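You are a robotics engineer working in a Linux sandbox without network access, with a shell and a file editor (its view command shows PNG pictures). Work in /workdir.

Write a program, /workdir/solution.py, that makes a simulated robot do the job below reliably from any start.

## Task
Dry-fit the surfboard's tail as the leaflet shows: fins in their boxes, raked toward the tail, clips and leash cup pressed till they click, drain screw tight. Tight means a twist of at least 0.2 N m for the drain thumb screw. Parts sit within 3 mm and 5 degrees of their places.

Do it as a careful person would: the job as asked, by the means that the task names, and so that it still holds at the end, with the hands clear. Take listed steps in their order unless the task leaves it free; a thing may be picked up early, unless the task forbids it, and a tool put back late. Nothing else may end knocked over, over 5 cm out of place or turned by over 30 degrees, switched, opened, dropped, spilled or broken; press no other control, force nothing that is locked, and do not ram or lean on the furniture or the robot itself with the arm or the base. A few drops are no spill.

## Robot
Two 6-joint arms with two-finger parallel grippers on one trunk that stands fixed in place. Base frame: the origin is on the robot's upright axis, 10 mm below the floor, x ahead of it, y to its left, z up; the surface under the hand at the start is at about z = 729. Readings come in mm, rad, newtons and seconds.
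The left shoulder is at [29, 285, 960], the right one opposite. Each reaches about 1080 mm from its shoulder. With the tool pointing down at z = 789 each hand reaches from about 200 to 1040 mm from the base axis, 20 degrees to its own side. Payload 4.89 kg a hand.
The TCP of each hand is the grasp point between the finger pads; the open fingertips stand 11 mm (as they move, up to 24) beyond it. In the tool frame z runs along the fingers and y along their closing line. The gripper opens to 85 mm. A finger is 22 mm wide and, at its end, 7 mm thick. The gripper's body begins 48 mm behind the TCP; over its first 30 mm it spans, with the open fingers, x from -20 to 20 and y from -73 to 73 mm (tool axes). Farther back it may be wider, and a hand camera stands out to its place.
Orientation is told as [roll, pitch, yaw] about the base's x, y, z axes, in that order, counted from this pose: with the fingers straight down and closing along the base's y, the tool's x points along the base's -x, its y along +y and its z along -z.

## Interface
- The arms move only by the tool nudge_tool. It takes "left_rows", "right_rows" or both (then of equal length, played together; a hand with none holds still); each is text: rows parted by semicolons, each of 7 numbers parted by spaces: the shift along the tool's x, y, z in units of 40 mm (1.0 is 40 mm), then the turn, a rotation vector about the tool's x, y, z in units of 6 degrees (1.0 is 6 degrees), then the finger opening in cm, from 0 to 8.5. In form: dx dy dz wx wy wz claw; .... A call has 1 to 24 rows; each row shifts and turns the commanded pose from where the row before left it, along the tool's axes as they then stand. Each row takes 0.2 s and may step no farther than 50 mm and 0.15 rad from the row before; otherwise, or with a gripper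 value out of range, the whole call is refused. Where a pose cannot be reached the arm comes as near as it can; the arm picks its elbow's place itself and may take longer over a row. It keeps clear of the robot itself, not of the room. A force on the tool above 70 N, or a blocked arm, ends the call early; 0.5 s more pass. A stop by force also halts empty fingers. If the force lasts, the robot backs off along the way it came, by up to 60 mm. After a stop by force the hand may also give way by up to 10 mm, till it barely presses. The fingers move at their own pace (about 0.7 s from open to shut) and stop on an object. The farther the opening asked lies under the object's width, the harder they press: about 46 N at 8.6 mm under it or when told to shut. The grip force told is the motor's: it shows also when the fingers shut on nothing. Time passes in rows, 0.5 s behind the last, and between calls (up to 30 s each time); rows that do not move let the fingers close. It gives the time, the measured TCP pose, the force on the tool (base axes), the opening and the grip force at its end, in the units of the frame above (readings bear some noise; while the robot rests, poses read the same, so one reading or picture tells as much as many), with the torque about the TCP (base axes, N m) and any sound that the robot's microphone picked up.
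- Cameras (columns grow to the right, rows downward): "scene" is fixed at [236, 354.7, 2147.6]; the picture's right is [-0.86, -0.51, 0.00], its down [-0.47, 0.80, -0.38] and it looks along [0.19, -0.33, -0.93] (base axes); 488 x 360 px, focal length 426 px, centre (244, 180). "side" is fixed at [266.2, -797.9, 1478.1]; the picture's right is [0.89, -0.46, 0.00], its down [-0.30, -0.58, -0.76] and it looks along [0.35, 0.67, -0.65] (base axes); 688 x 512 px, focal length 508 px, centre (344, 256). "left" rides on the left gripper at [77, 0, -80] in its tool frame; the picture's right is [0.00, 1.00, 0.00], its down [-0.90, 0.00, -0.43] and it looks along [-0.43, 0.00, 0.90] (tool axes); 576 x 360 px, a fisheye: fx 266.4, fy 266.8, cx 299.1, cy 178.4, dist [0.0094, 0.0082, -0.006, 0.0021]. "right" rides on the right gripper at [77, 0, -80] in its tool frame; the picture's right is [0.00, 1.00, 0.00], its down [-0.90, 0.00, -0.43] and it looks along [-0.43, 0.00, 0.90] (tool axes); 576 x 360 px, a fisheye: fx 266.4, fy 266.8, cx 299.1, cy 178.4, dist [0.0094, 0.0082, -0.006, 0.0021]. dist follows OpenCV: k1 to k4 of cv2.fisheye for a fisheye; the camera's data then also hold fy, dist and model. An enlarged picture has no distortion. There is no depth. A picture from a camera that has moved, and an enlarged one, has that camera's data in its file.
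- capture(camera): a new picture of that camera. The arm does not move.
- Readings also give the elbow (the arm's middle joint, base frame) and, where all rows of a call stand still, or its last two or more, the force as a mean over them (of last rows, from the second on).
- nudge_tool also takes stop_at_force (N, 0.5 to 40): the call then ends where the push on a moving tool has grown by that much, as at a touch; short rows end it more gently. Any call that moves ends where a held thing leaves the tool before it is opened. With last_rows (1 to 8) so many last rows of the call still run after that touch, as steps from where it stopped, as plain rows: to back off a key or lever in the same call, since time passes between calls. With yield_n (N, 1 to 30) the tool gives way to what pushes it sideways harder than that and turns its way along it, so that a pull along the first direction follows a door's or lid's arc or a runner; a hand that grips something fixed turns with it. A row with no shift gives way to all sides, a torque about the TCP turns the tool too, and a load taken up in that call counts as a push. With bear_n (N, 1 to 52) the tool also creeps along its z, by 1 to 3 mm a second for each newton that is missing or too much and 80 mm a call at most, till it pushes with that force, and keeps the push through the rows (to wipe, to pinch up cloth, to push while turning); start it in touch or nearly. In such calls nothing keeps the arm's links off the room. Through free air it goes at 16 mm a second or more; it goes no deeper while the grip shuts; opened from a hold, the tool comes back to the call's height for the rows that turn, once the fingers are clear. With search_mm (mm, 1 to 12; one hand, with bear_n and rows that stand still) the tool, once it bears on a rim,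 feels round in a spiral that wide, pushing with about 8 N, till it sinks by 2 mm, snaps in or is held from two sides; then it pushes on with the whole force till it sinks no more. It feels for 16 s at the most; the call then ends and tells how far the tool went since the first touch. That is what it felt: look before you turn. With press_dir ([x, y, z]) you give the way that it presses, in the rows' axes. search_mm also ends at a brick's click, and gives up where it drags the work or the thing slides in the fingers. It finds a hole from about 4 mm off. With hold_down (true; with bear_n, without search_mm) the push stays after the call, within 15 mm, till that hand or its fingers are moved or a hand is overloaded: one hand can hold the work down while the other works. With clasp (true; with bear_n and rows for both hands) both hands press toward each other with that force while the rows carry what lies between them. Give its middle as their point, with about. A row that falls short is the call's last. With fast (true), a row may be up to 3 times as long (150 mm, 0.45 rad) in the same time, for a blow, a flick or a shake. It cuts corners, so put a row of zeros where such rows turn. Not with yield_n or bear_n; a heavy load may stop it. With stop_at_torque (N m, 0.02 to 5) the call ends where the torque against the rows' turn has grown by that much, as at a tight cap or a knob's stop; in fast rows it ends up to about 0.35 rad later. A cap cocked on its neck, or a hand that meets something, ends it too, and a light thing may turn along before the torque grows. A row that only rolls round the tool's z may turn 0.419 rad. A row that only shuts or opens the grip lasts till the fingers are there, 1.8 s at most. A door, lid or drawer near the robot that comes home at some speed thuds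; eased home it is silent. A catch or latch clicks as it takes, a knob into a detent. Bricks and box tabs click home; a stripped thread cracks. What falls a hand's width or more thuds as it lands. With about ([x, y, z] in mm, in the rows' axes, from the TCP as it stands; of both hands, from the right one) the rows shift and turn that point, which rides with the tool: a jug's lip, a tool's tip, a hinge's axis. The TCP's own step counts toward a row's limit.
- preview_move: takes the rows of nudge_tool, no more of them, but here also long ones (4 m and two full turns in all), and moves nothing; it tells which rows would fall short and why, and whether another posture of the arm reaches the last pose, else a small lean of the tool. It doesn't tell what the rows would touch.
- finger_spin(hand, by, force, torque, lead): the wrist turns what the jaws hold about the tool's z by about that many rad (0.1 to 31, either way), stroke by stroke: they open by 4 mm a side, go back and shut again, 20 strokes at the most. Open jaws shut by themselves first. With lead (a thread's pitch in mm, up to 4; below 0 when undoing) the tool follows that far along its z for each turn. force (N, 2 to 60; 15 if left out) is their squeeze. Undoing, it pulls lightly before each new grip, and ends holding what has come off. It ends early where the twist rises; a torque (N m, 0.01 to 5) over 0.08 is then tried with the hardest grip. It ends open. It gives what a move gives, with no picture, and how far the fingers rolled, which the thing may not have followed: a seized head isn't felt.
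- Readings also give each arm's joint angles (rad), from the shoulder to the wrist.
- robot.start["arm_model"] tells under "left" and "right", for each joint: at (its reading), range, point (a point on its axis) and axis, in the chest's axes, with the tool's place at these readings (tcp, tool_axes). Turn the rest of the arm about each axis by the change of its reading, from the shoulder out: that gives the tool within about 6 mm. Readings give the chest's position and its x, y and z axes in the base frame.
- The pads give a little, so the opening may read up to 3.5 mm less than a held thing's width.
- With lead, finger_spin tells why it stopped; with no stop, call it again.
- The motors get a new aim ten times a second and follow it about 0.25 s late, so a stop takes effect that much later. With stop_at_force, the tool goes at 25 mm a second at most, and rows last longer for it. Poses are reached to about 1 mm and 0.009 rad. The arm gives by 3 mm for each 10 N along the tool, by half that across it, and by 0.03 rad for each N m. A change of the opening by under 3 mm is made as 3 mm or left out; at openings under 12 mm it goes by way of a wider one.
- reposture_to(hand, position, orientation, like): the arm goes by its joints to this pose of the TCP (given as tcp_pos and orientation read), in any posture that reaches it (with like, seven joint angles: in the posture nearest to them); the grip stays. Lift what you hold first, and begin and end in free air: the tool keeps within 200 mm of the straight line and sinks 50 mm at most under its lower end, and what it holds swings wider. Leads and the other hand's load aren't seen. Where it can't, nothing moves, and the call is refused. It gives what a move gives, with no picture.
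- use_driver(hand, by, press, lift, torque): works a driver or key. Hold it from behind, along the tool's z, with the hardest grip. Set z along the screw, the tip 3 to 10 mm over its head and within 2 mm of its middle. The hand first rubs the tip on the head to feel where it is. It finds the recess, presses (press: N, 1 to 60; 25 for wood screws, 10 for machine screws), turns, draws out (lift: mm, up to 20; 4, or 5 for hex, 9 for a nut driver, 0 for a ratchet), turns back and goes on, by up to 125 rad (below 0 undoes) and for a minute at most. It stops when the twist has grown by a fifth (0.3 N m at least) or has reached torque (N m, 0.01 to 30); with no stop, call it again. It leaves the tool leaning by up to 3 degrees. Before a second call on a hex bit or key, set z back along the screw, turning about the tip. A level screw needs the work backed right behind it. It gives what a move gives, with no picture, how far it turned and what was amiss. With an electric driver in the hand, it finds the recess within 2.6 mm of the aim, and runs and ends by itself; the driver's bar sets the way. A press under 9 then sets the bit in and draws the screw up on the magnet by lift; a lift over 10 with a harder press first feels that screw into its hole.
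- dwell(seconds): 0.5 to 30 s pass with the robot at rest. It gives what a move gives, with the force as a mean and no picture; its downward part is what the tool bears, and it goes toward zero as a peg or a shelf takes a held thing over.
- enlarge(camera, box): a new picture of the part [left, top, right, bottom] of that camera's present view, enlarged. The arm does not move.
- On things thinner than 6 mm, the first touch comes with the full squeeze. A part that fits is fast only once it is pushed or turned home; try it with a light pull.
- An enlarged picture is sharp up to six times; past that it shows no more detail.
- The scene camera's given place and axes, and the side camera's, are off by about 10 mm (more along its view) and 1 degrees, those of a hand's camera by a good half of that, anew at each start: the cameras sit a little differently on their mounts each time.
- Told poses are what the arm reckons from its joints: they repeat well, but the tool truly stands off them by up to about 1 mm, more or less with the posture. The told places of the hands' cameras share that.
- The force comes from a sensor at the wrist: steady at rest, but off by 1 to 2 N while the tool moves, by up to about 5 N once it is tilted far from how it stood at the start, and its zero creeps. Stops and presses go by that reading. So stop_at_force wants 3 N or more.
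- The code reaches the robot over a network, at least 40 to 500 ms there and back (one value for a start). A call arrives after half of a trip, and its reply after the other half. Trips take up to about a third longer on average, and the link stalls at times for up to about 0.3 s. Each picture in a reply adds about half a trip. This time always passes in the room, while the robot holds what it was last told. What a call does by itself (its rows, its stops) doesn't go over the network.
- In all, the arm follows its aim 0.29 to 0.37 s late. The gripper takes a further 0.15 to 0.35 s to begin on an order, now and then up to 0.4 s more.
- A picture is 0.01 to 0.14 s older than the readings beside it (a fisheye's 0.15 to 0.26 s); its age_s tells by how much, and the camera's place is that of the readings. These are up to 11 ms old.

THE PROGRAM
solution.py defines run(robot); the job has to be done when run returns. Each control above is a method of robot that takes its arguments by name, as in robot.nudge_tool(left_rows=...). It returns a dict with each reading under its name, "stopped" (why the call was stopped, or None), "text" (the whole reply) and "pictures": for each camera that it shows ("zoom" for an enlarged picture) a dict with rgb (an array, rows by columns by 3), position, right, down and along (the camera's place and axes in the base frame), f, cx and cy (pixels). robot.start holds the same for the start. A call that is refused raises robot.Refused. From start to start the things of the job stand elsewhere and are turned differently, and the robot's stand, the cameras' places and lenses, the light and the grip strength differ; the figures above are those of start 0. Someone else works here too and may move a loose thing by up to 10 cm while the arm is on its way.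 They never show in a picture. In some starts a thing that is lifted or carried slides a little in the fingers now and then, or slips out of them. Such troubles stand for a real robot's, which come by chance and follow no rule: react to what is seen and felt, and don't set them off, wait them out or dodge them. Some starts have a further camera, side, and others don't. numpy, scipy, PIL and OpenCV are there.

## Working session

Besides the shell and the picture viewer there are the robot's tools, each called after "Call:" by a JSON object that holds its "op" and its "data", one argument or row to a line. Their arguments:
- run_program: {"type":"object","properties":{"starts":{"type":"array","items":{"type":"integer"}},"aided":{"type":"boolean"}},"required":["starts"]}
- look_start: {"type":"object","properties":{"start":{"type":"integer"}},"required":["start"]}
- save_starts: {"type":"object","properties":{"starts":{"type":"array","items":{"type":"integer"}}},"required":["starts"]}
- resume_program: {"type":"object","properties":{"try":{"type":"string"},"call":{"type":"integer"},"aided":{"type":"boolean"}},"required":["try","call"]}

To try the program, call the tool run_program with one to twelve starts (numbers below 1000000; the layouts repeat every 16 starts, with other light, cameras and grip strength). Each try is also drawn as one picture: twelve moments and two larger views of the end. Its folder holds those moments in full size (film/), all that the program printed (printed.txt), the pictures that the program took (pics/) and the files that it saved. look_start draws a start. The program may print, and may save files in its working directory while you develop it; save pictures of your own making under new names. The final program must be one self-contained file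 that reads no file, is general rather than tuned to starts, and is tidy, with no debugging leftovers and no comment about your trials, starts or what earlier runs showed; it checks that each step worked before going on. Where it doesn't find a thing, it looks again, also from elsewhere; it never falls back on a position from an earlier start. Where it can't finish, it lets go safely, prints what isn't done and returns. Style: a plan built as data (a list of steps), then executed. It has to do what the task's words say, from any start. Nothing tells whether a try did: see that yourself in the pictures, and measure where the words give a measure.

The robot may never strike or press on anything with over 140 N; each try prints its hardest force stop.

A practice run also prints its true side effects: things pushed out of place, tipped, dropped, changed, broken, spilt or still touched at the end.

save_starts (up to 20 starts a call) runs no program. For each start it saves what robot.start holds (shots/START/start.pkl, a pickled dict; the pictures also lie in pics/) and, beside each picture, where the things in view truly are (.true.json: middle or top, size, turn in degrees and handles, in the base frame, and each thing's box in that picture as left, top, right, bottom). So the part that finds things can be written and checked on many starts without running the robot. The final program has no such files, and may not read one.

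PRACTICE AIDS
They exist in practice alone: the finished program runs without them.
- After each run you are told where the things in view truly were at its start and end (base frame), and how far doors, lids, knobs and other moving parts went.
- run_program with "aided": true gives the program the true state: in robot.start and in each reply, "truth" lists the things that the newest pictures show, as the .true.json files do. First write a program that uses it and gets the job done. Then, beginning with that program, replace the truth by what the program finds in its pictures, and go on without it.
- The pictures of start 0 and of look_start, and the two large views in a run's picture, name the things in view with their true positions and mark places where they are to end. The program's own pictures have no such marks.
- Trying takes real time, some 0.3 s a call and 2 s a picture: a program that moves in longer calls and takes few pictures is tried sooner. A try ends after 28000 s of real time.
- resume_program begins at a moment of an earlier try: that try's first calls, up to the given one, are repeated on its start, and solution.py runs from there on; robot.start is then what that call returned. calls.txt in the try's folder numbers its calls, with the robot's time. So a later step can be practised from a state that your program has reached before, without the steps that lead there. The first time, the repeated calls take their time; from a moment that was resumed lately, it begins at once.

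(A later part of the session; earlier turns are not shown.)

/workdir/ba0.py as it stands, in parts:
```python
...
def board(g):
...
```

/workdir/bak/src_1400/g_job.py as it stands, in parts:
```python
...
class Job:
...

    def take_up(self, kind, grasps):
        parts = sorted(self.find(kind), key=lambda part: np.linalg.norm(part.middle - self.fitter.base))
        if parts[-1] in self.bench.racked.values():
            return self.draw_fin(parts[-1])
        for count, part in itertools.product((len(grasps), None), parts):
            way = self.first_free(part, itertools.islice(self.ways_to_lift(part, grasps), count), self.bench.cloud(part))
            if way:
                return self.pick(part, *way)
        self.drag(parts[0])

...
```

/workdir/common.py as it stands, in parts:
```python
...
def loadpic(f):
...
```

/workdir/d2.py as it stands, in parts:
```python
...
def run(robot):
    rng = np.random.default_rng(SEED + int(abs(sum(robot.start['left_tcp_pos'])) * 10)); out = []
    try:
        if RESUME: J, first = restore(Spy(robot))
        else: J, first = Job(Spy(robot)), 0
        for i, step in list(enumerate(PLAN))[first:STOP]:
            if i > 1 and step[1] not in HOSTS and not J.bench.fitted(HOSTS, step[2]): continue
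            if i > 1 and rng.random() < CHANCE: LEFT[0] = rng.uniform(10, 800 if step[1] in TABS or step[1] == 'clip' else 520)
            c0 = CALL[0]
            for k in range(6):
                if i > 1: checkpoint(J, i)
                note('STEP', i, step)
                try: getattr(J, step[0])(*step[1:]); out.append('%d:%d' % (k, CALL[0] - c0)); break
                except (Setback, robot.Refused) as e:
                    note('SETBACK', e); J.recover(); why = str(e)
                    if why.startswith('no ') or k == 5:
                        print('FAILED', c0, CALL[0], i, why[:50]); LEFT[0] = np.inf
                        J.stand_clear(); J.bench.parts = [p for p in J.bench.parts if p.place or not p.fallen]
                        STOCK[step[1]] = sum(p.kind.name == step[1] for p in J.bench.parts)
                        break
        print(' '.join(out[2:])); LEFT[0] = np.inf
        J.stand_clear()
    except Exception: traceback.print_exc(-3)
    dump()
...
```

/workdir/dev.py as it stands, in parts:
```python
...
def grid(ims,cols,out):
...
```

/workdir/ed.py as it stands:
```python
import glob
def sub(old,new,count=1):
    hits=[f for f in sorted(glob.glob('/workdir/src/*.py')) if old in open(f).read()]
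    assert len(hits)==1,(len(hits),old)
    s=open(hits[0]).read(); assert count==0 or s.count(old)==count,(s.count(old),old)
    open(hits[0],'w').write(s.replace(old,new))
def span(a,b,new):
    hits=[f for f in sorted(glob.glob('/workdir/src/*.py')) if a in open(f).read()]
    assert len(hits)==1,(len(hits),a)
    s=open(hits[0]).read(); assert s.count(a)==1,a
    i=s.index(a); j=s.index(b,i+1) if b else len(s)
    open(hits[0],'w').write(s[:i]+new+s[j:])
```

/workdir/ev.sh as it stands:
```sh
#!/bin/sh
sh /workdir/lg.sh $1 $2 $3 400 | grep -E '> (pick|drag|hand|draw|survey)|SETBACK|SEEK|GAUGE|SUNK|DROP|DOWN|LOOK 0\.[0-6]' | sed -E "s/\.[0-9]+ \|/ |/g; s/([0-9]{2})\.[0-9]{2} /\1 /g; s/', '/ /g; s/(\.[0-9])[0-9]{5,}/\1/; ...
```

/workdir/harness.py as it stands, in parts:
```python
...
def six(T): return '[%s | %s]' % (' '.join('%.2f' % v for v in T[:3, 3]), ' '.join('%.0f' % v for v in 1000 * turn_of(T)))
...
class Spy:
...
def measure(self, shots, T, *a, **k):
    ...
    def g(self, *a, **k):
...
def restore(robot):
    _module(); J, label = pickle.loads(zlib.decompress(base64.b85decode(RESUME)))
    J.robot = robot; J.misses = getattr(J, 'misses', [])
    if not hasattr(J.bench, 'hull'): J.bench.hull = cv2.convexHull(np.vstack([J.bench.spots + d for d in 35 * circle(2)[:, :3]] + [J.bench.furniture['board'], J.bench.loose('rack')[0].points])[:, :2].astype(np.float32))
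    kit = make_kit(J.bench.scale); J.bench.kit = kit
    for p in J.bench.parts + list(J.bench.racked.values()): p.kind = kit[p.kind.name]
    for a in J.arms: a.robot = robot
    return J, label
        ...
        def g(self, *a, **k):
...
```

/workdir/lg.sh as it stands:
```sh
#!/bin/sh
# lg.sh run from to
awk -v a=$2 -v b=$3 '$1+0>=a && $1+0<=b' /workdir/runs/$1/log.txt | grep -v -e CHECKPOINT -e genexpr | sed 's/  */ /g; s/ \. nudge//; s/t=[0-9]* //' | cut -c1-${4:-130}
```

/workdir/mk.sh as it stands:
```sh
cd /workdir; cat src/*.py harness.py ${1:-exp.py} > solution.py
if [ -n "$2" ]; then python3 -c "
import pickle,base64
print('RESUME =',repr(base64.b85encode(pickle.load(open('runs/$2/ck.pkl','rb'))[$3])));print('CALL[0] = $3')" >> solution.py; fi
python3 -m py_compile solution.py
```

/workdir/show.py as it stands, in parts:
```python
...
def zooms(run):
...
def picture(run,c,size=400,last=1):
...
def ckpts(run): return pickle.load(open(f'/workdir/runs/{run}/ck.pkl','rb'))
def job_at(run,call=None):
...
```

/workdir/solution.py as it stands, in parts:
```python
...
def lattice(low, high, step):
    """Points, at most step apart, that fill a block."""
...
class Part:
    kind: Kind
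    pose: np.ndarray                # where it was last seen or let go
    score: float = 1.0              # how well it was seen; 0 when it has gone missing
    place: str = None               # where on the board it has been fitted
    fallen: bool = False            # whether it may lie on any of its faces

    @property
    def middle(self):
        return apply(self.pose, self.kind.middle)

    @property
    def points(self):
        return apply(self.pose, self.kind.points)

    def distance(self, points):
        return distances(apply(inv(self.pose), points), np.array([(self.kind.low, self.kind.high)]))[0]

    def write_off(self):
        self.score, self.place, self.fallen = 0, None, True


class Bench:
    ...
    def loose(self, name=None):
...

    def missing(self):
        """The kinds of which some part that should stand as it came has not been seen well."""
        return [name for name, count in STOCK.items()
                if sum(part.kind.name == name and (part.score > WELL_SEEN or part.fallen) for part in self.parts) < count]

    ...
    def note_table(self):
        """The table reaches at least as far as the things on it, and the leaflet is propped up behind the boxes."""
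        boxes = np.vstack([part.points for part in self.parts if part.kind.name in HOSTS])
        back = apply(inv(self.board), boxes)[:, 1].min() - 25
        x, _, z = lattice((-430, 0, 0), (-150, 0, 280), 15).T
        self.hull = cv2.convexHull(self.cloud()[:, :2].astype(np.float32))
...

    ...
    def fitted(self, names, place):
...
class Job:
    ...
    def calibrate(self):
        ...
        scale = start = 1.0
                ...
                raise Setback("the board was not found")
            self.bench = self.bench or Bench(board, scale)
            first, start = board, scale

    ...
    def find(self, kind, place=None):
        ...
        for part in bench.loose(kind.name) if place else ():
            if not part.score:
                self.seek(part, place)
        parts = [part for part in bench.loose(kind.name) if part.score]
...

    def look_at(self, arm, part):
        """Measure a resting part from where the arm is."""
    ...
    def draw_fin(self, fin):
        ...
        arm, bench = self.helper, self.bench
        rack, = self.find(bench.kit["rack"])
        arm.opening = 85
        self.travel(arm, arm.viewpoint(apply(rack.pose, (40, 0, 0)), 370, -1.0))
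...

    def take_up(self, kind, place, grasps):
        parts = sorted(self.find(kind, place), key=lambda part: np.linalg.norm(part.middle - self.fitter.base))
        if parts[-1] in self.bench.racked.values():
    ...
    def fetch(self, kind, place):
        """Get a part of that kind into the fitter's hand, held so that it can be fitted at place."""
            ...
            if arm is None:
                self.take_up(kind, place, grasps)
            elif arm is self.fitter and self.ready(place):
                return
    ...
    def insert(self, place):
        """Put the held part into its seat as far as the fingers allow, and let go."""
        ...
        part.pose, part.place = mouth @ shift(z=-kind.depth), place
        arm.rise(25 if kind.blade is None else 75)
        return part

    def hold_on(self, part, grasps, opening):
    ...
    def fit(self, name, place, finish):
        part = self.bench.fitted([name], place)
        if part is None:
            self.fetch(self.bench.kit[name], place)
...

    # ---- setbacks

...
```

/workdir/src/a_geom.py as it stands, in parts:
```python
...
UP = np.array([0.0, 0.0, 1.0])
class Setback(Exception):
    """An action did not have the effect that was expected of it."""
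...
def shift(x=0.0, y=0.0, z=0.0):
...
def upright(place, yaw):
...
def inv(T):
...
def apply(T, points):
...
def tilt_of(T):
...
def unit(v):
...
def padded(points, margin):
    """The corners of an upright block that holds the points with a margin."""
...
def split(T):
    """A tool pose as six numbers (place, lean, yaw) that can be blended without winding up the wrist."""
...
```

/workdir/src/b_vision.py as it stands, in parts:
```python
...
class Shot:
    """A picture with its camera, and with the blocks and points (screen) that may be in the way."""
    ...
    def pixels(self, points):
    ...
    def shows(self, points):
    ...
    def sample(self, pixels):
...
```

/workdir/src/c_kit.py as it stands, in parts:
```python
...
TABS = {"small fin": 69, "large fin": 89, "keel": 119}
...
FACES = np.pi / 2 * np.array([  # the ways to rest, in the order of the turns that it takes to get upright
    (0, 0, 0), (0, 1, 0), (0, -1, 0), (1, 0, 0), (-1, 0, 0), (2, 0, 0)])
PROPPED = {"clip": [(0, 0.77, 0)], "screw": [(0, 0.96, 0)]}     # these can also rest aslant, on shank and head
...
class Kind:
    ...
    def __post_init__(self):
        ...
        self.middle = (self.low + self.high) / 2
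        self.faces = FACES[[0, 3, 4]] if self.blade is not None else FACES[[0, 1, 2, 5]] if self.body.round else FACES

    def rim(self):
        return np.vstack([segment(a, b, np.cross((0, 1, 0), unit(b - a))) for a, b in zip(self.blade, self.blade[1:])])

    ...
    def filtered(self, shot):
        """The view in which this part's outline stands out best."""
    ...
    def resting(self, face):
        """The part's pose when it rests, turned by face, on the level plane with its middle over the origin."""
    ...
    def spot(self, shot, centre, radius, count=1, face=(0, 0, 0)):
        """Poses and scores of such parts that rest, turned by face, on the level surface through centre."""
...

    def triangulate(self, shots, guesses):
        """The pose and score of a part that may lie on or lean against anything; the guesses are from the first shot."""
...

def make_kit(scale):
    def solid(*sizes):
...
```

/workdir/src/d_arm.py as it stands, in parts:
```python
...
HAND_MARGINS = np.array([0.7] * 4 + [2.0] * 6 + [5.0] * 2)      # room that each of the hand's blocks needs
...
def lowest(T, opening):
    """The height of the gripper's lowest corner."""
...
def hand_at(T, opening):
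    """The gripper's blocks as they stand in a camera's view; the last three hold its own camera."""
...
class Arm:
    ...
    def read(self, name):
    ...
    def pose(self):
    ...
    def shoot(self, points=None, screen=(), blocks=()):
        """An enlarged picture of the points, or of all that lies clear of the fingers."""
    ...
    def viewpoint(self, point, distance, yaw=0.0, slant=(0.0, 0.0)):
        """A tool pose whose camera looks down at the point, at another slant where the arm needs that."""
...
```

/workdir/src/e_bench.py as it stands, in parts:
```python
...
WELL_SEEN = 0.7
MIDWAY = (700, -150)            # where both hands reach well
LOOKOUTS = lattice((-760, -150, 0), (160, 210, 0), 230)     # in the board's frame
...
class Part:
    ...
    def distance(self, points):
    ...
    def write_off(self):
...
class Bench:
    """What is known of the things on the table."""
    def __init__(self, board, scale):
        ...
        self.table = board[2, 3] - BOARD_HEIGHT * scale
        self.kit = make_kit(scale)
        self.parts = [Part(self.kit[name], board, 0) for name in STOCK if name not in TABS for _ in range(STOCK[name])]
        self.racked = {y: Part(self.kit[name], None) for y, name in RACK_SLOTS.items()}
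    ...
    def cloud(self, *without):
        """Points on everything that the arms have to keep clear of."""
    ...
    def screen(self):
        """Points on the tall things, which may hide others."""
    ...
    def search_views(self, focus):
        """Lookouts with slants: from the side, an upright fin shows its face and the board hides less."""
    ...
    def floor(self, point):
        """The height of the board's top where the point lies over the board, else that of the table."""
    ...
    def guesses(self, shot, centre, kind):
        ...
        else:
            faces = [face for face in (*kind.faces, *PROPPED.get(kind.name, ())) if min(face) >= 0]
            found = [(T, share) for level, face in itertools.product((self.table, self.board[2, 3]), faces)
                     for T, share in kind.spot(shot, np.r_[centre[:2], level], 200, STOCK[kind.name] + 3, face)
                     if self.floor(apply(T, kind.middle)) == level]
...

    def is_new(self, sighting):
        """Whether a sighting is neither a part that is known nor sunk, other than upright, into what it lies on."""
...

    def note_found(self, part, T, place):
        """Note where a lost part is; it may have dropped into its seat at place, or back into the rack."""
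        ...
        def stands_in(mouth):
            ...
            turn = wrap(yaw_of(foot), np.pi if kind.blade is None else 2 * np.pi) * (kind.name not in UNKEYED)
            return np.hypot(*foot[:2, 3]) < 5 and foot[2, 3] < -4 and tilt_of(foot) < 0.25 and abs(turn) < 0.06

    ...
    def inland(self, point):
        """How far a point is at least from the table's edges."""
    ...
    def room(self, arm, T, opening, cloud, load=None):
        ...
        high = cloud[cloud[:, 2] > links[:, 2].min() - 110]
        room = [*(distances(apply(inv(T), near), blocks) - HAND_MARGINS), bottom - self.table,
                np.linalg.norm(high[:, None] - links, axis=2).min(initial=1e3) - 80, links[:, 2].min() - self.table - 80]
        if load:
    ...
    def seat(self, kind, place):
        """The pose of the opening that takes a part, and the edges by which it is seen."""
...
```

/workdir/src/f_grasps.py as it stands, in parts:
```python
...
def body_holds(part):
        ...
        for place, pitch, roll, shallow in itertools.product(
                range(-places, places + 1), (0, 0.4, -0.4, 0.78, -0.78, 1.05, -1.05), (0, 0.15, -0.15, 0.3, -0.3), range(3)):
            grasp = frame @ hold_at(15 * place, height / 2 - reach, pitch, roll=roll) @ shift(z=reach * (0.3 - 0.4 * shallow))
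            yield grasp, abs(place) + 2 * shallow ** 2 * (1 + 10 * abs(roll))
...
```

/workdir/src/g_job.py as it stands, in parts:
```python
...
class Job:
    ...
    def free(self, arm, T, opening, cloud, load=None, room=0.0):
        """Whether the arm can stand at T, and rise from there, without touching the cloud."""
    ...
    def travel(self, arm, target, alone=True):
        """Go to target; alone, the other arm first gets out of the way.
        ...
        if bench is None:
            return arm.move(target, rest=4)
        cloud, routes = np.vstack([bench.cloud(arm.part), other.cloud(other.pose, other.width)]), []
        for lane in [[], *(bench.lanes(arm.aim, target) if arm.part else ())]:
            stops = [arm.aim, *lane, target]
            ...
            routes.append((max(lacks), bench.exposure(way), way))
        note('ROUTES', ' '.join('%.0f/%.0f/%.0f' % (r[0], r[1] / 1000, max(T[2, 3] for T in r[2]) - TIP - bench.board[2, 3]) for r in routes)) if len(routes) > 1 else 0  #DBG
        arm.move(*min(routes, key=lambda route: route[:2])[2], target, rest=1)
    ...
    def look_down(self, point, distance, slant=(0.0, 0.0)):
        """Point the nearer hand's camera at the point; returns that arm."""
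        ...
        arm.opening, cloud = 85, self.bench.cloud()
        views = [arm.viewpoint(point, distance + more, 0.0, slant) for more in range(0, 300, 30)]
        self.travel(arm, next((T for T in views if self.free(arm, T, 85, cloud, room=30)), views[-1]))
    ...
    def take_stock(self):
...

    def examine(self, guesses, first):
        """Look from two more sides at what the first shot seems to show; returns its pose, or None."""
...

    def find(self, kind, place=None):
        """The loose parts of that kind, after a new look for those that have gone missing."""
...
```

```bash
cd /workdir; for s in 4 11; do echo == $s; grep -n -i -E "force on the tool (rose|was|exceeded|above)|70 N|overload|blocked|limit" runs/044_start$s/log.txt | sed 's/  */ /g' | cut -c1-220 | head -4; done; echo == 9; sh ev.sh 044_start9 327 640 | head -24; echo == 11;  sh ev.sh 044_start11 370 420 | head -12; echo == 4; sh ev.sh 044_start4 464 600 | head -30
```

```text
== 4
584:508 . nudge l t=1238 [682.9 -49.1 769.6] F [-0.1 2.4 12.1] w 0.0 the force on the tool passed its limit at 70 N (the readings are from after the stop) 
585:508 SETBACK the left arm was held up: stopped in row 3 (left hand): the force on the tool passed its limit at 70 N (the readings are from after the stop); the commanded pose is now the measured one
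== 11
488:444 . nudge r t=1046 [846.3 209.5 823.4] F [-0.1 0.6 1.5] w 30.8 the arm was blocked {'the right forearm leant on something, up to 46 N': ''}
489:444 SETBACK the right arm was held up: stopped in row 8 (right hand): the arm was blocked; the commanded pose is now the measured one
506:455 . nudge l t=1100 [1034.9 440.3 1004.8] F [-3.2 0.5 4.6] w 85.2 the force on the tool passed its limit at 109 N (the readings are from after the stop) 
507:455 SETBACK the left arm was held up: stopped in row 16 (left hand): the force on the tool passed its limit at 109 N (the readings are from after the stop); the commanded pose is now the measured one
== 9
327 > pick collar [531 16 711 | 1 -2 1985] left [0.00 0.00 38 | 2221 2221 0] 30.7
334 DROP collar [545 48 811 | -2 11 1880]
342 SEEK collar 1.02 [527 22 723 | -1454 1028 1455] ['0.90 0.90 0.44']
342 > pick collar [527 22 723 | -1454 1028 1455] left [-20 0.00 12 | -1209 1209 -1209] 32.8
349 DOWN 6 True [683 -103 744 | -1202 -2902 0]
362 SEEK collar 0.72 [670 -90 732 | 465 1530 -776] ['0.53 0.53 0.46']
362 > pick collar [670 -90 732 | 465 1530 -776] right [-16 -4.17 26 | -285 2337 119] 30.6
364 LOOK 0.33 [-0.16 0.11 4 | -10 -1 -0]
364 ! the collar is not where it was
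370 SEEK collar 0.66 [690 -109 731 | -1709 923 1914] ['0.53 0.53 0.40']
370 > pick collar [690 -109 731 | -1709 923 1914] right [-16 4.17 26 | 285 2337 -119] 30.6
373 LOOK 0.32 [-0.18 -0.03 4 | 13 -2 0]
373 ! the collar is not where it was
380 SEEK collar 0.62 [670 -90 732 | 465 1521 -777] ['0.41 0.40 0.40']
386 SEEK collar 0.63 [670 -93 725 | 530 1766 -416] ['0.67 0.67 0.58']
398 SEEK collar 0.38 [511 -143 708 | -281 -28 -10] ['0.43']
422 SEEK collar 0.44 [412 -215 728 | 2000 90 -2383] ['0.62 0.29 0.29']
430 SEEK collar 0.43 [396 103 722 | 39 1586 -39] ['0.62 0.46 0.45']
443 SEEK collar 0.52 [963 -130 731 | -1210 -146 2381] ['0.47']
449 SEEK collar 0.39 [501 -413 733 | 177 1492 -185] ['0.47 0.32']
468 SEEK collar 0.44 [406 -384 735 | 2031 69 -2366] ['0.52 0.14 0.14']
475 SEEK collar 0.48 [409 272 754 | -355 1684 -370] ['0.64 0.53 0.42']
486 SEEK collar 0.54 [520 -171 735 | 1206 1103 -1327] ['0.56 0.49']
524 SEEK collar 0.48 [593 -380 733 | 2040 -492 -2224] ['0.45 0.41 0.41']
== 11
370 > pick cup [460 142 724 | -1 2 2054] left [0.00 0.00 37 | 3142 -0 0] 34.8
382 DROP cup [634 272 820 | 5 8 1805]
390 SEEK cup 0.52 [634 272 822 | -3094 537 62] ['0.53 0.53 0.50']
397 SEEK cup 0.28 [711 343 807 | -167 239 112] ['0.35 0.26 0.26']
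401 SEEK cup 0.39 [621 290 850 | -568 1604 1813] ['0.33 0.25']
405 SEEK cup 0.27 [434 422 810 | -1314 1134 1318] ['0.33 0.32 0.26']
413 SEEK cup 0.56 [634 272 800 | -157 21 1838] ['0.66 0.52 0.48']
417 SEEK cup 0.33 [520 328 838 | 2924 127 -294] ['0.40 0.39 0.23']
== 4
464 > pick screw [519 24 727 | 1 1 599] left [-0.00 -8.23 39 | -2031 -2031 -359] 32.9
471 DROP screw [653 471 824 | 3 -3 871]
479 SEEK screw 0.84 [575 386 821 | -2293 -2128 53] ['0.99 0.67 0.62']
479 > pick screw [575 386 821 | -2293 -2128 53] left [-6.64 16 0 | 458 686 -1115] 33.1
485 DOWN 1 False [680 -30 750 | 1756 1756 -733]
499 SEEK screw 0.78 [680 -31 732 | 1144 1265 -1251] ['0.84 0.61 0.57']
499 > pick screw [680 -31 732 | 1144 1265 -1251] left [-24 -2.12 17 | -73 1570 73] 32.8
508 ! the left arm was held up: stopped in row 3 (left hand): the force on the tool passed its limit at 7
520 SEEK screw 0.79 [679 -32 733 | 1144 1275 -1238] ['0.73 0.71 0.67']
520 > pick screw [679 -32 733 | 1144 1275 -1238] left [-24 1.55 12 | -1213 1204 -1204] 32.6
529 DOWN 6 True [676 0.39 757 | -1192 -2907 0]
543 SEEK screw 0.63 [689 1.15 730 | 1449 724 -2137] ['0.75 0.68 0.66']
547 SEEK screw 0.47 [521 -131 762 | 269 -2865 -1107] ['0.54 0.36 0.36']
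551 SEEK screw 0.40 [503 -22 746 | 80 1039 -66] ['0.54']
562 SEEK screw 0.47 [499 -75 742 | -218 1587 -254] ['0.54']
567 SEEK screw 0.24 [657 187 810 | -395 -322 2965] ['0.38']
575 SEEK screw 0.69 [665 227 812 | -234 -3131 -0] ['0.75 0.64 0.56']
584 SEEK screw 0.41 [514 -184 749 | -1089 561 547] ['0.49 0.47 0.43']
588 SEEK screw 0.38 [502 -214 746 | -13 1028 11] ['0.39']
597 SEEK screw 0.60 [934 186 759 | 2214 -428 -1588] ['0.58 0.33']
```

```bash
cd /workdir && python3 - <<'E'
exec(open('show.py').read())
ims=[]
for r,a,b in (('044_start9',355,362),('044_start11',406,413),('044_start4',535,543)):
    c=[k for k in zooms(r) if a<=k<=b][-3:]; print(c)
    ims+=[picture(r,k,330) for k in c]
grid(ims,3,'v/m.png')
E
sh lg.sh 044_start4 499 508 120; sh lg.sh 044_start11 441 455 110 | grep -v fit
```

```text
[358, 360, 362]
[409, 411, 413]
[536, 541, 543]
499 SEEK screw 0.78 [680.52 -31.64 732.97 | 1144 1265 -1251] ['0.84', '0.61', '0.57']
499 > pick screw [680.52 -31.64 732.97 | 1144 1265 -1251] left [-24.56 -2.12 17.98 | -73 1570 73] 32.81434160716425
500 r [ 401. -681. 1118.] F [-0.3 -0.3 -0.9] w 84.9 
501 r [ 399.8 -680.5 1120. ] F [-0.4 -0.5 -1.3] w 84.9 
502 l [667.2 -17.6 826.7] F [-0.4 1.1 0.1] w 33.6 
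503 l [681. -48.8 817.7] F [0.3 0.3 0. ] w 33.6 
504 LOOK 0.83 [0.04 0.84 -0.63 | 6 2 -0]
505 l [681.8 -48.2 778. ] F [0. 0.4 0.2] w 33.6 
506 l stop=6 [681.7 -48.3 757.8] F [-0.1 0.5 0.1] w 33.6 
507 l [681.7 -48.3 758.5] F [-0.1 0.1 2.8] w 23.9 
508 l [682.9 -49.1 769.6] F [-0.1 2.4 12.1] w 0.0 the force on the tool passed its limit at 70 N (the readings are from 
508 SETBACK the left arm was held up: stopped in row 3 (left hand): the force on the tool passed its limit at 70 N (the 
441 r [733.2 -55.4 939.6] F [-0.5 -0.4 1.2] w 30.8 
442 r [884.3 228.5 859.1] F [-0.7 -0.4 0.6] w 30.8 
443 LOOK 0.70 [-0.57 -0.36 1.77 | 430 19 121]
444 r [846.3 209.5 823.4] F [-0.1 0.6 1.5] w 30.8 the arm was blocked {'the right forearm leant on something, 
444 SETBACK the right arm was held up: stopped in row 8 (right hand): the arm was blocked; the commanded pose 
444 > drag cup [920.28 234.86 787.03 | -2226 494 1670]
444 > pick cup [920.28 234.86 787.03 | -2226 494 1670] left [-34.74 8.00 11.62 | 191 1562 -191] 19.17586139580
445 r [ 509. -464.9 1059.1] F [ 0.7 1. -0.2] w 30.8 {'the right forearm leant on something, up to 9 N': ''}
446 r [ 399.4 -679.4 1121.1] F [ 0.4 0.2 -0.4] w 30.8 
447 l [856. 273.9 933.8] F [ 0.1 -0.4 0.5] w 19.2 
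448 l [897.8 236.1 877.1] F [-0.1 -0.9 0.5] w 19.2 
449 LOOK 0.37 [-0.94 6.01 2.57 | 224 10 63]
449 SETBACK the cup is not where it was
449 > seek cup [920.28 234.86 787.03 | -2226 494 1670] leash
450 l [883.2 253.9 988. ] F [ 0.6 0.3 -0.1] w 85.2 
451 l [881.3 256.4 998.1] F [ 0.3 0. -0.1] w 85.2 
453 l [ 950.8 239.6 1027.5] F [ 1.1 -0.8 0.8] w 85.2 
455 l [1034.9 440.3 1004.8] F [-3.2 0.5 4.6] w 85.2 the force on the tool passed its limit at 109 N (the readi
455 SETBACK the left arm was held up: stopped in row 16 (left hand): the force on the tool passed its limit at
455 > seek cup [920.28 234.86 787.03 | -2226 494 1670] leash
```

View /workdir/v/m.png

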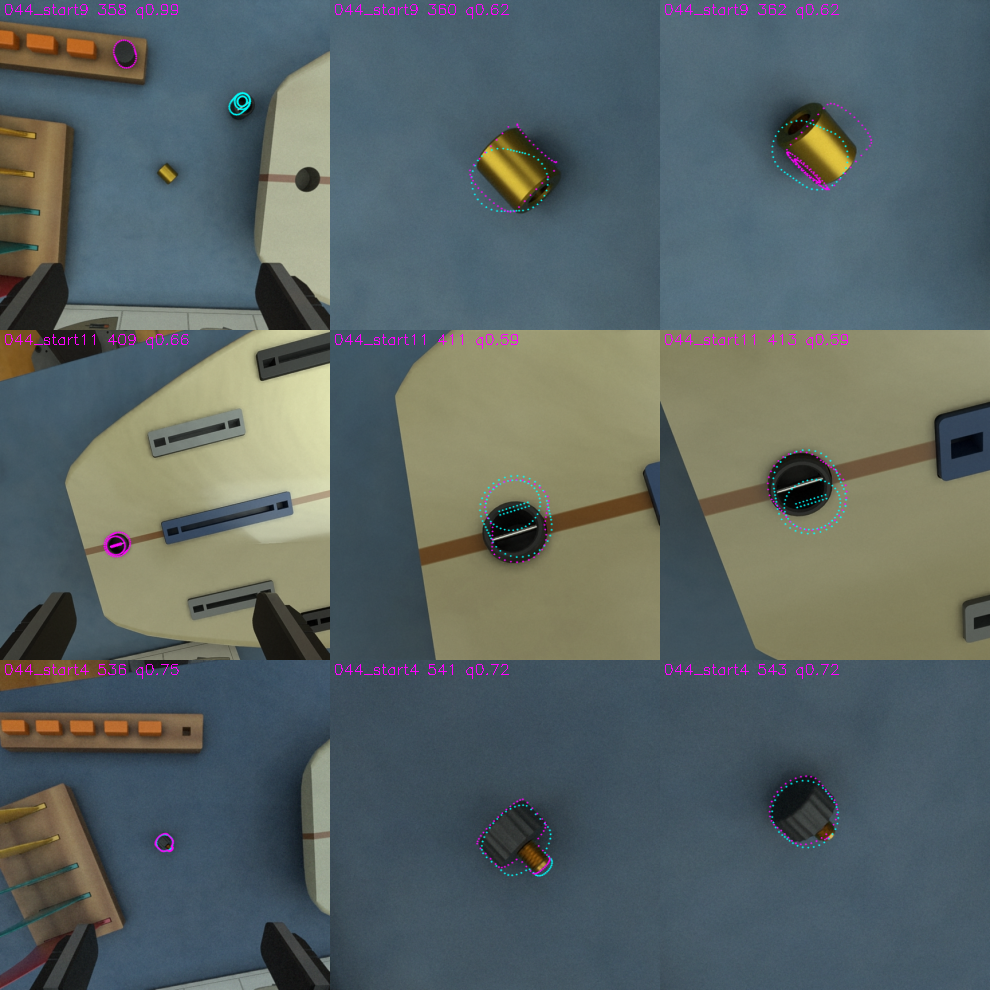

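```bash
cd /workdir && cp -r src bak/src_2000 && python3 - <<'E'
exec(open('/workdir/ed.py').read())
# a limit behind the table
sub('''MIDWAY = (700, -150)''','''BACK = 350.0                    # farther than this behind the board's stringer there may be other furniture
MIDWAY = (700, -150)''')
sub('''        self.kit = make_kit(scale)
''','''        self.back = pose(turn=(np.pi / 2, 0, 0)) @ shift(y=BACK) @ inv(board)       # to z: how far before that limit
        self.kit = make_kit(scale)
''')
sub('''- HAND_MARGINS), bottom - self.table,
''','''- HAND_MARGINS), bottom - self.table, lowest(self.back @ T, opening),
''')
span('''        views = [arm.viewpoint(point, distance + more, 0.0, slant) for more''','''        return arm

    def survey''','''        views = (arm.viewpoint(point, distance + more, 0.0, slant - toward * self.bench.board[:2, 1])
                 for toward in (0, 0.3, 0.6, 1.0, 1.5) for more in range(0, 300, 30))
        view = next((T for T in views if self.free(arm, T, 85, cloud, room=30)), None)
        if view is None:
            raise Setback("there is no room to look")
        self.travel(arm, view)
''')
sub('''(0, 0.15, -0.15, 0.3, -0.3), range(3)):''','''(0, 0.15, -0.15, 0.3, -0.3),
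                range(1 if body.round else 3)):''')
# recognition
span('''    def triangulate(''','''def make_kit''','''    def triangulate(self, shots, guesses, others, plausible):
        """The pose and score of a part that may lie on or lean against anything.

        The guesses are from the first shot; the others are poses, each with how deep it is sunk, that are also tried.
        """
        views, best = [self.filtered(shot) for shot in shots], (None, 0.0)
        size = np.clip(self.high[0] / 5, 5, 12)
        for rises, leans, play in (((0,), (0,), 0.004), ((0,), (0,), 0.2), ((10, 22, 40), (0, 0.3, -0.3, 0.3j, -0.3j), 0.2),
                                   ((25, 45), 0.65 * np.exp(0.25j * np.pi * np.arange(8)), 0.2)):
            for (T, sunk), rise, lean in itertools.product([(T, -1) for T in guesses] + others * (0 in rises), rises, leans):
                middle = apply(T, self.middle)
                about = shift(*middle + rise * unit(shots[0].eye[:3, 3] - middle))
                T = about @ pose(turn=(lean.real, lean.imag, 0)) @ shift(*-middle) @ T
                for reaches in ((size, size, size / 2), (size / 3, 1.2, 0.8) if self.blade is None else (4, 2.5)):
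                    T, share = self.measure(views, T, about, (10, 10, 10, play, play, 0.2), reaches, sunk)
                marked = len(self.marks) and any(unit(apply(inv(T), view.eye[:3, 3]))[2] > 0.25 for view in views)
                shown = sorted(view.shows(apply(T, self.points[self.points[:, 2] > sunk][::7])).mean() for view in views)[-2]
                score = (share + 0.1 * (marked and sunk < 0)) * min(1, 2 * shown)
                if score > best[1] and plausible(T):
                    best = T, score
            if best[1] > 0.85:
                break
        return best


''')
span('''            faces = [face for face in (*kind.faces''','''                     for T, share in kind.spot(shot, np.r_''','''            found = [(T, share) for level, face in itertools.product((self.table, self.board[2, 3]), kind.looks)
''')
sub('''if self.body.round else FACES

''','''if self.body.round else FACES
        self.looks = [face for face in (*self.faces, *PROPPED.get(self.name, ())) if min(face) >= 0]     # less mirror images

''')
span('''    def is_new(''','''    def note_found''','''    def likenesses(self, guess, place):
        """Poses, each with how deep it is sunk, that could pass for the guess from above."""
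        kind, (mouth, _) = guess.kind, self.seat(guess.kind, place)
        foot, turns = np.r_[guess.middle[:2], self.floor(guess.middle)], np.arange(12 * kind.body.round) * np.pi / 6
        others = [(upright(foot, turn) @ kind.resting(face), -1) for face in kind.looks for turn in turns]
        if np.linalg.norm((foot - mouth[:3, 3])[:2]) < 15:
            others += [(mouth @ upright(-depth * UP, turn), depth)
                       for depth in kind.depth * np.array([0.4, 0.7, 1]) for turn in (0, *turns / 2)]
        return others

    def is_new(self, sighting):
        """Whether a sighting is no part that is known, and neither floats nor is sunk, other than upright."""
        kind, points = sighting.kind, sighting.points
        height = points[:, 2].min() - self.floor(sighting.middle)
        known = [part for part in self.parts if part.score]
        if self.inland(sighting.middle) < -150 or height < (-4 if kind.body.round else -60) and tilt_of(sighting.pose) > 0.3:
            return False
        if height > 4 and kind.blade is None:
            props = [part.points for part in known] + [self.furniture[name] for name in self.furniture if name != "leaflet"]
            if sighting.distance(np.vstack(props)) > 8:
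                return False
        return all(part.distance([sighting.middle]) > 15 * (part.kind is kind and kind.name in TABS) for part in known)

''')
span('''    def examine(''','''    def find(''','''    def examine(self, guesses, first, place):
        """Look from two more sides at what the first shot seems to show; returns its pose and score."""
        bench, best, shots = self.bench, guesses[0], [first]
        across = unit(max(best.pose[:2, 2], best.pose[:2, 1] / 2, key=np.linalg.norm))
        for slant in (0.55, -0.55):
            arm = self.look_down(best.middle, 200 + best.kind.high[0], slant * across)
            shots.append(arm.shoot(padded(best.points, 25), bench.cloud()))
        return best.kind.triangulate(shots, [guess.pose for guess in guesses[:8]], bench.likenesses(best, place),
                                     lambda T: bench.is_new(Part(best.kind, T)))

    def seek(self, part, place):
        """Find a part that has fallen on its way to place and may lie any way up."""
        bench, tried = self.bench, []
        for point, slant in bench.search_views(part.middle):
            first = self.look_down(point, 370 + 60 * slant.any(), slant).shoot(screen=bench.screen())
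            guesses = bench.guesses(first, point, part.kind)
            fresh = (guess for guess in guesses if guess.score > max(
                (old.score + 0.1 for old in tried if old.distance([guess.middle]) < 15), default=0.25))
            for best in itertools.islice(fresh, 3):
                tried.append(best)
                T, score = self.examine([guess for guess in guesses if best.distance([guess.middle]) < 15], first, place)
                note('SEEK', best.kind.name, '%.2f' % score, T is not None and six(T), '%.2f' % best.score)  #DBG
                if score > 0.5 + (part.kind.blade is None) * min(0.15, 0.07 + part.distance([best.middle]) / 1000):
                    bench.note_found(part, T, place)
                    return bench.take_stock(first, point)

''')
E
cat > t_ex.py <<'E'
exec(open('show.py').read())
import time
def note(*a): pass
def shot_at(run,J,c,Z,screen):
    p=loadpic(Z[c]); L=[l for l in open(f'runs/{run}/log.txt') if l.startswith(f'{c-1} ') and 'nudge' in l][0]
    arm=J.fitter if ' nudge l' in L else J.helper
    sh=Shot(p,arm.mount); T=sh.told@inv(arm.camera)
    return Shot(p,arm.mount,hand_at(T,85)[:-3],screen)
for run,calls,name,place,at in (('044_start9',(358,360,362),'collar','drain',(680,-100)),('044_start11',(409,411,413),'cup','leash',(634,272)),('044_start11',(386,388,390),'cup','leash',(634,272)),('044_start4',(536,541,543),'screw','drain',(685,0))):
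    C=ckpts(run); J=job_at(run,max(c for c in C if c<calls[0])); B=J.bench; B.kit=make_kit(B.scale)
    for p in B.parts:
        p.kind=B.kit[p.kind.name]
        if p.kind.name==name: p.write_off()
    Z=zooms(run); calls=[min(Z,key=lambda k:abs(k-c)) for c in calls]; S=[shot_at(run,J,c,Z,B.screen() if c==calls[0] else B.cloud()) for c in calls]
    t=time.time(); G=[g for g in B.guesses(S[0],np.r_[at,B.table],B.kit[name]) if np.linalg.norm(g.middle[:2]-at)<25]
    T,q=G[0].kind.triangulate(S,[g.pose for g in G[:8]],B.likenesses(G[0],place),lambda T:B.is_new(Part(G[0].kind,T)))
    print(run,name,'%.2f'%q,six(T),apply(T,G[0].kind.middle).round(),'%.0f s'%(time.time()-t))
E
python3 t_ex.py
```

```text
044_start9 collar 1.01 [688.87 -91.16 724.21 | 1761 722 -1766] [ 680. -100.  724.] 4 s
044_start11 cup 0.84 [633.63 272.66 784.29 | 14 28 -1288] [634. 272. 796.] 14 s
044_start11 cup 0.83 [633.56 272.23 783.73 | 1 0 1864] [634. 272. 795.] 14 s
044_start4 screw 0.63 [689.50 1.15 730.95 | 1449 724 -2137] [681.  -7. 735.] 14 s
```

```bash
cd /workdir && python3 - <<'E'
exec(open('show.py').read())
for r in sorted(glob.glob('runs/03[03]_*')+glob.glob('runs/04[03]_*')):
    run=r[5:]; J=job_at(run); B=J.bench
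    P=[[float(v) for v in re.search(r'\[([^\]]*)\]',l).group(1).split()] for l in open(r+'/log.txt') if ' nudge ' in l]
    y=apply(inv(B.board),np.array(P))[:,1]
    print(run[4:].replace('start',''),'%.0f/%.0f/%.0f'%(y.min(),apply(inv(B.board),np.vstack([p.points for p in B.parts]))[:,1].min(),apply(inv(B.board),B.furniture['leaflet'])[:,1].max()),end='; ')
E
python3 - <<'E'
exec(open('/workdir/ed.py').read())
sub('abs(turn) < 0.06','abs(turn) < 0.08')
s=open('/workdir/harness.py').read()
s=s.replace("    kit = make_kit(J.bench.scale)","    J.bench.back = Bench(J.bench.board, 1).back\n    kit = make_kit(J.bench.scale)")
open('/workdir/harness.py','w').write(s)
E
grep -n "class Setback" -A3 src/a_geom.py; sed -n 1,25p src/a_geom.py
```

```text
10 -205/-186/-211; 11 -193/-171/-196; 12 -213/-195/-209; 2 -166/-195/-219; 3 -219/-174/-199; 4 -204/-195/-220; 5 -204/-183/-208; 9 -220/-197/-222; 0 -246/-191/-212; 1 -203/-221/-210; 13 -198/-197/-204; 14 -56/-200/-196; 15 -154/-167/-192; 2 -150/-195/-219; 7 -227/-302/-214; 8 -207/-197/-222; 0 -204/-191/-214; 10 -204/-186/-212; 14 -209/-199/-196; 15 -155/-167/-192; 2 -167/-195/-220; 6 -195/-188/-213; 14 -211/-202/-198; 16 -172/-188/-211; 17 -210/-221/-209; 18 -173/-196/-219; 22 -196/-190/-215; 26 -222/-184/-209; 30 -177/-203/-198; 6 -195/-190/-215; 23:class Setback(Exception):
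24-    """An action did not have the effect that was expected of it."""
25-
26-
"""Dry-fit a five-fin surfboard tail with a two-armed robot.

Lengths are in mm, angles in rad, forces in N.  A pose is a 4 x 4 matrix.
"""
import copy
import functools
import itertools
from dataclasses import dataclass, field

import cv2
import numpy as np
from scipy.ndimage import gaussian_filter1d
from scipy.optimize import least_squares
from scipy.spatial import cKDTree
from scipy.spatial.transform import Rotation

HANDS = ("left", "right")
OTHER = {"left": "right", "right": "left"}
SIDE = {"left": 1.0, "right": -1.0}
UP = np.array([0.0, 0.0, 1.0])


class Setback(Exception):
    """An action did not have the effect that was expected of it."""
```

```bash
cd /workdir && python3 - <<'E'
exec(open('show.py').read())
ims=[]
for run,s in (('030_start11',11),('033_start7',7),('040_start0',0)):
    B=job_at(run).bench
    for cam in ('scene','side'):
        fs=glob.glob(f'shots/{s}/pics/*_{cam}.png')
        if not fs: continue
        p=loadpic(fs[0]); sh=Shot(p,np.eye(4)); im=p['rgb'].copy()
        for z,c in ((-80,(255,0,255)),(50,(0,255,0)),(200,(255,255,0))):
            px=sh.pixels(apply(B.board,np.array([(-800,-380,z),(400,-380,z)],float))).astype(int); cv2.line(im,tuple(px[0].tolist()),tuple(px[1].tolist()),c,1)
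        ims.append(cv2.resize(im,(420,312),interpolation=cv2.INTER_AREA))
grid(ims,3,'v/m.png')
E
```

```text
(no output)
```

View /workdir/v/m.png

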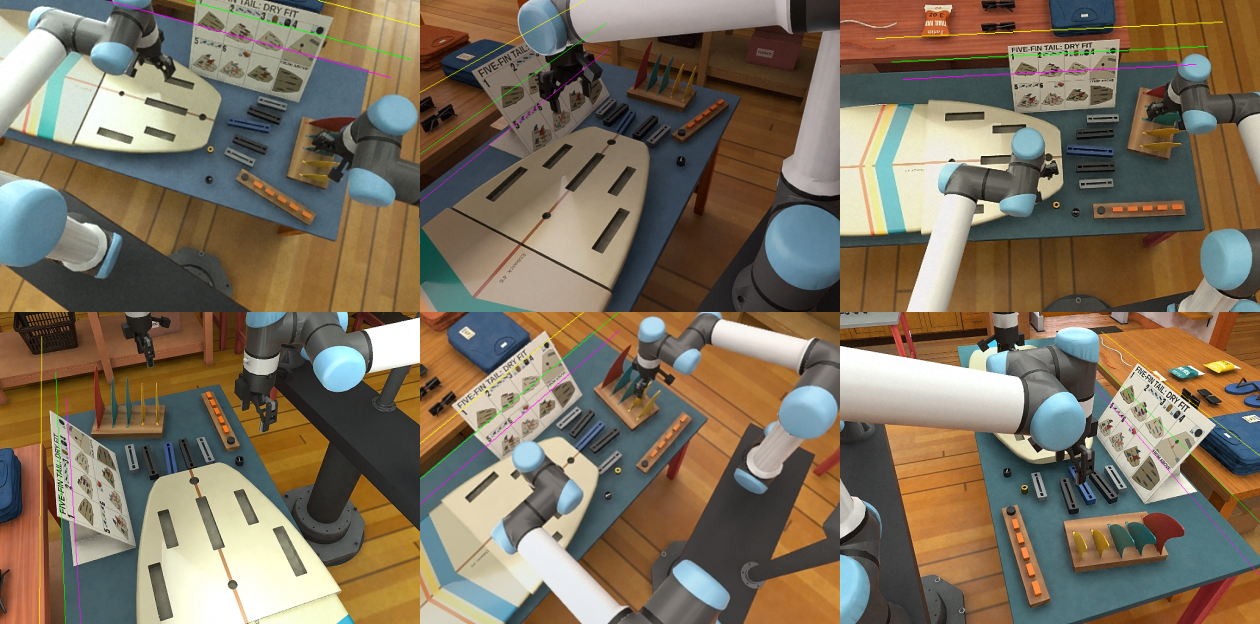

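```bash
cd /workdir && python3 - <<'E'
exec(open('show.py').read())
D={('033_start7',7):dict(TL=((168,42),(60,207)),TR=((280,39),(50,99)),BL=((173,110),(134,234)),BR=((275,107),(101,130))),
('040_start0',0):dict(TL=((32,94),(296,51)),TR=((126,19),(385,92)),BL=((78,145),(257,125)),BR=((163,74),(320,189))),
('030_start11',11):dict(BL=((191,78),(102,153)),BR=((300,101),(189,97)))}
for (run,s),C in D.items():
    B=job_at(run).bench; S=[Shot(loadpic(glob.glob(f'shots/{s}/pics/*_{c}.png')[0]),np.eye(4)) for c in ('scene','side')]
    print(s,'table %.0f'%(B.table-B.board[2,3]),'model foot %.0f'%apply(inv(B.board),B.furniture['leaflet'])[:,1].max(),end=' ')
    for k,P in C.items():
        r=least_squares(lambda x:np.concatenate([sh.pixels(apply(B.board,x))-np.array(p)*sh.size/(420,312) for sh,p in zip(S,P)]),[-200,-300,0.])
        print(k,r.x.round(),'%.0f'%abs(r.fun).max(),end='; ')
    print()
ims=[]
for s in range(16):
    run=[r for r in sorted(glob.glob(f'runs/0[34][03]_start{s}'))][-1][5:]; B=job_at(run).bench
    p=loadpic(glob.glob(f'shots/{s}/pics/*_scene.png')[0]); sh=Shot(p,np.eye(4))
    x,y=np.meshgrid(np.arange(300,-800,-4.),np.arange(-560,-100,4.)); im=sh.sample(sh.pixels(apply(B.board,np.stack([x,y,0*x+B.table-B.board[2,3]],-1)))).astype(np.uint8)
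    for X in (100,-450): im[:,int((300-X)/4)]=(255,0,255)
    im[int((560-250)/4)]=(255,0,255); cv2.putText(im,str(s),(2,110),0,.5,(255,0,0)); ims.append(im)
grid(ims,4,'v/m.png')
E
```

```text
7 table -86 model foot -214 TL [ -39. -361.  138.] 6; TR [-451. -375.  138.] 1; BL [ -39. -217.  -85.] 1; BR [-463. -248.  -63.] 13; 
0 table -83 model foot -214 TL [  49. -388.  196.] 8; TR [-402. -387.  250.] 3; BL [  46. -271. -122.] 11; BR [-436. -255.  -54.] 3; 
11 table -78 model foot -196 BL [ -21. -223.  -76.] 23; BR [-485. -194. -113.] 0; 
```

View /workdir/v/m.png

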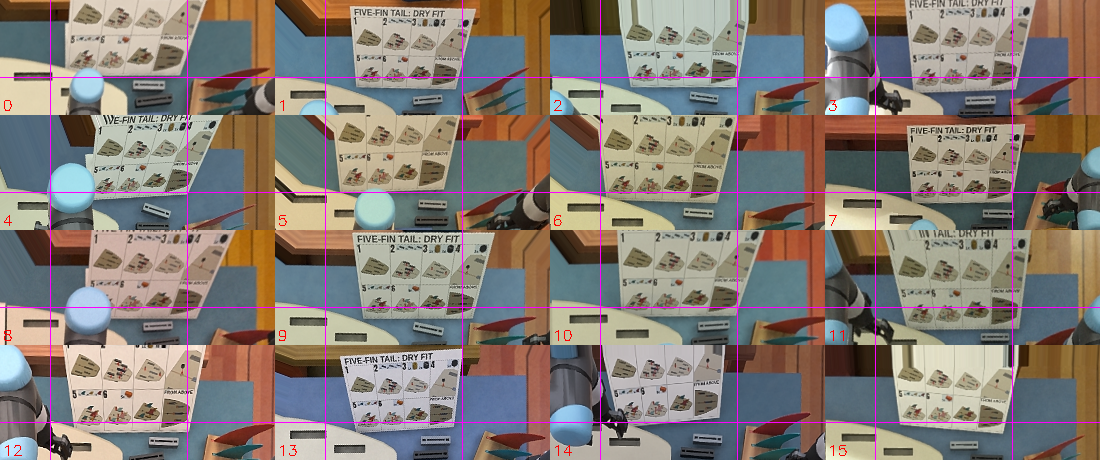

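```bash
cd /workdir && python3 - <<'E'
exec(open('/workdir/ed.py').read())
sub('lattice((-430, 0, 0), (-150, 0, 280), 15)','lattice((-465, 0, 0), (20, 0, 280), 18)')
sub('BACK = 350.0 ','BACK = 390.0 ')
sub('''    fallen: bool = False            # whether it may lie on any of its faces
''','''    fallen: bool = False            # whether it may lie on any of its faces
    searches: int = 0               # how often the whole table has been searched for it in vain
''')
sub('''    def missing(self):''','''    def at_hand(self, name):
        """The loose parts of that kind to take next: any that has fallen comes before the others."""
        parts = [part for part in self.loose(name) if part.score]
        if not parts:
            raise Setback(f"no loose {name} was found")
        return [part for part in parts if part.fallen] or parts

    def missing(self):''')
span('''                    return bench.take_stock(first, point)
''','''        bench = self.bench
        for lost in''','''                    bench.take_stock(first, point)
                    return
        part.searches += 1

    def look_for(self, kind, place=None):
        """Look for the parts of that kind that have gone missing, where there are any."""
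''')
span('''            if not part.score:
                self.seek(part, place)''','''    def look_at(''','''            if not part.score and part.searches < 2:
                self.seek(part, place)

''')
sub('''        rack, = self.find(bench.kit["rack"])
''','''        self.look_for(bench.kit["rack"])
        rack, = bench.at_hand("rack")
''')
sub('''    def take_up(self, kind, place, grasps):
        parts = sorted(self.find(kind, place), key''','''    def take_up(self, kind, grasps):
        parts = sorted(self.bench.at_hand(kind.name), key''')
sub('''                self.take_up(kind, place, grasps)
''','''                self.look_for(kind, place)
                if self.bench.fitted([kind.name], place):       # it has dropped into its seat
                    return
                self.take_up(kind, grasps)
''')
span('''        part = self.bench.fitted([name], place)
        if part is None:''','''    # ---- setbacks''','''        if not self.bench.fitted([name], place):
            self.fetch(self.bench.kit[name], place)
        if self.fitter.part:
            self.insert(place)
        getattr(self, finish)(self.bench.fitted([name], place))

''')
sub('''        arm.rise(25 if kind.blade is None else 75)
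        return part
''','''        arm.rise(25 if kind.blade is None else 75)
''')
E
cat > final.sh <<'E'
cd /workdir; cat src/*.py | grep -v '#DBG' > solution.py; python3 -m py_compile solution.py
E
(cat drop.py | sed 's/if i > 1 and rng.random() < CHANCE/if i > 6 and rng.random() < CHANCE/'; echo "SEED=7; STOP=10") > d2.py; sh mk.sh d2.py
```

```text
(no output)
```

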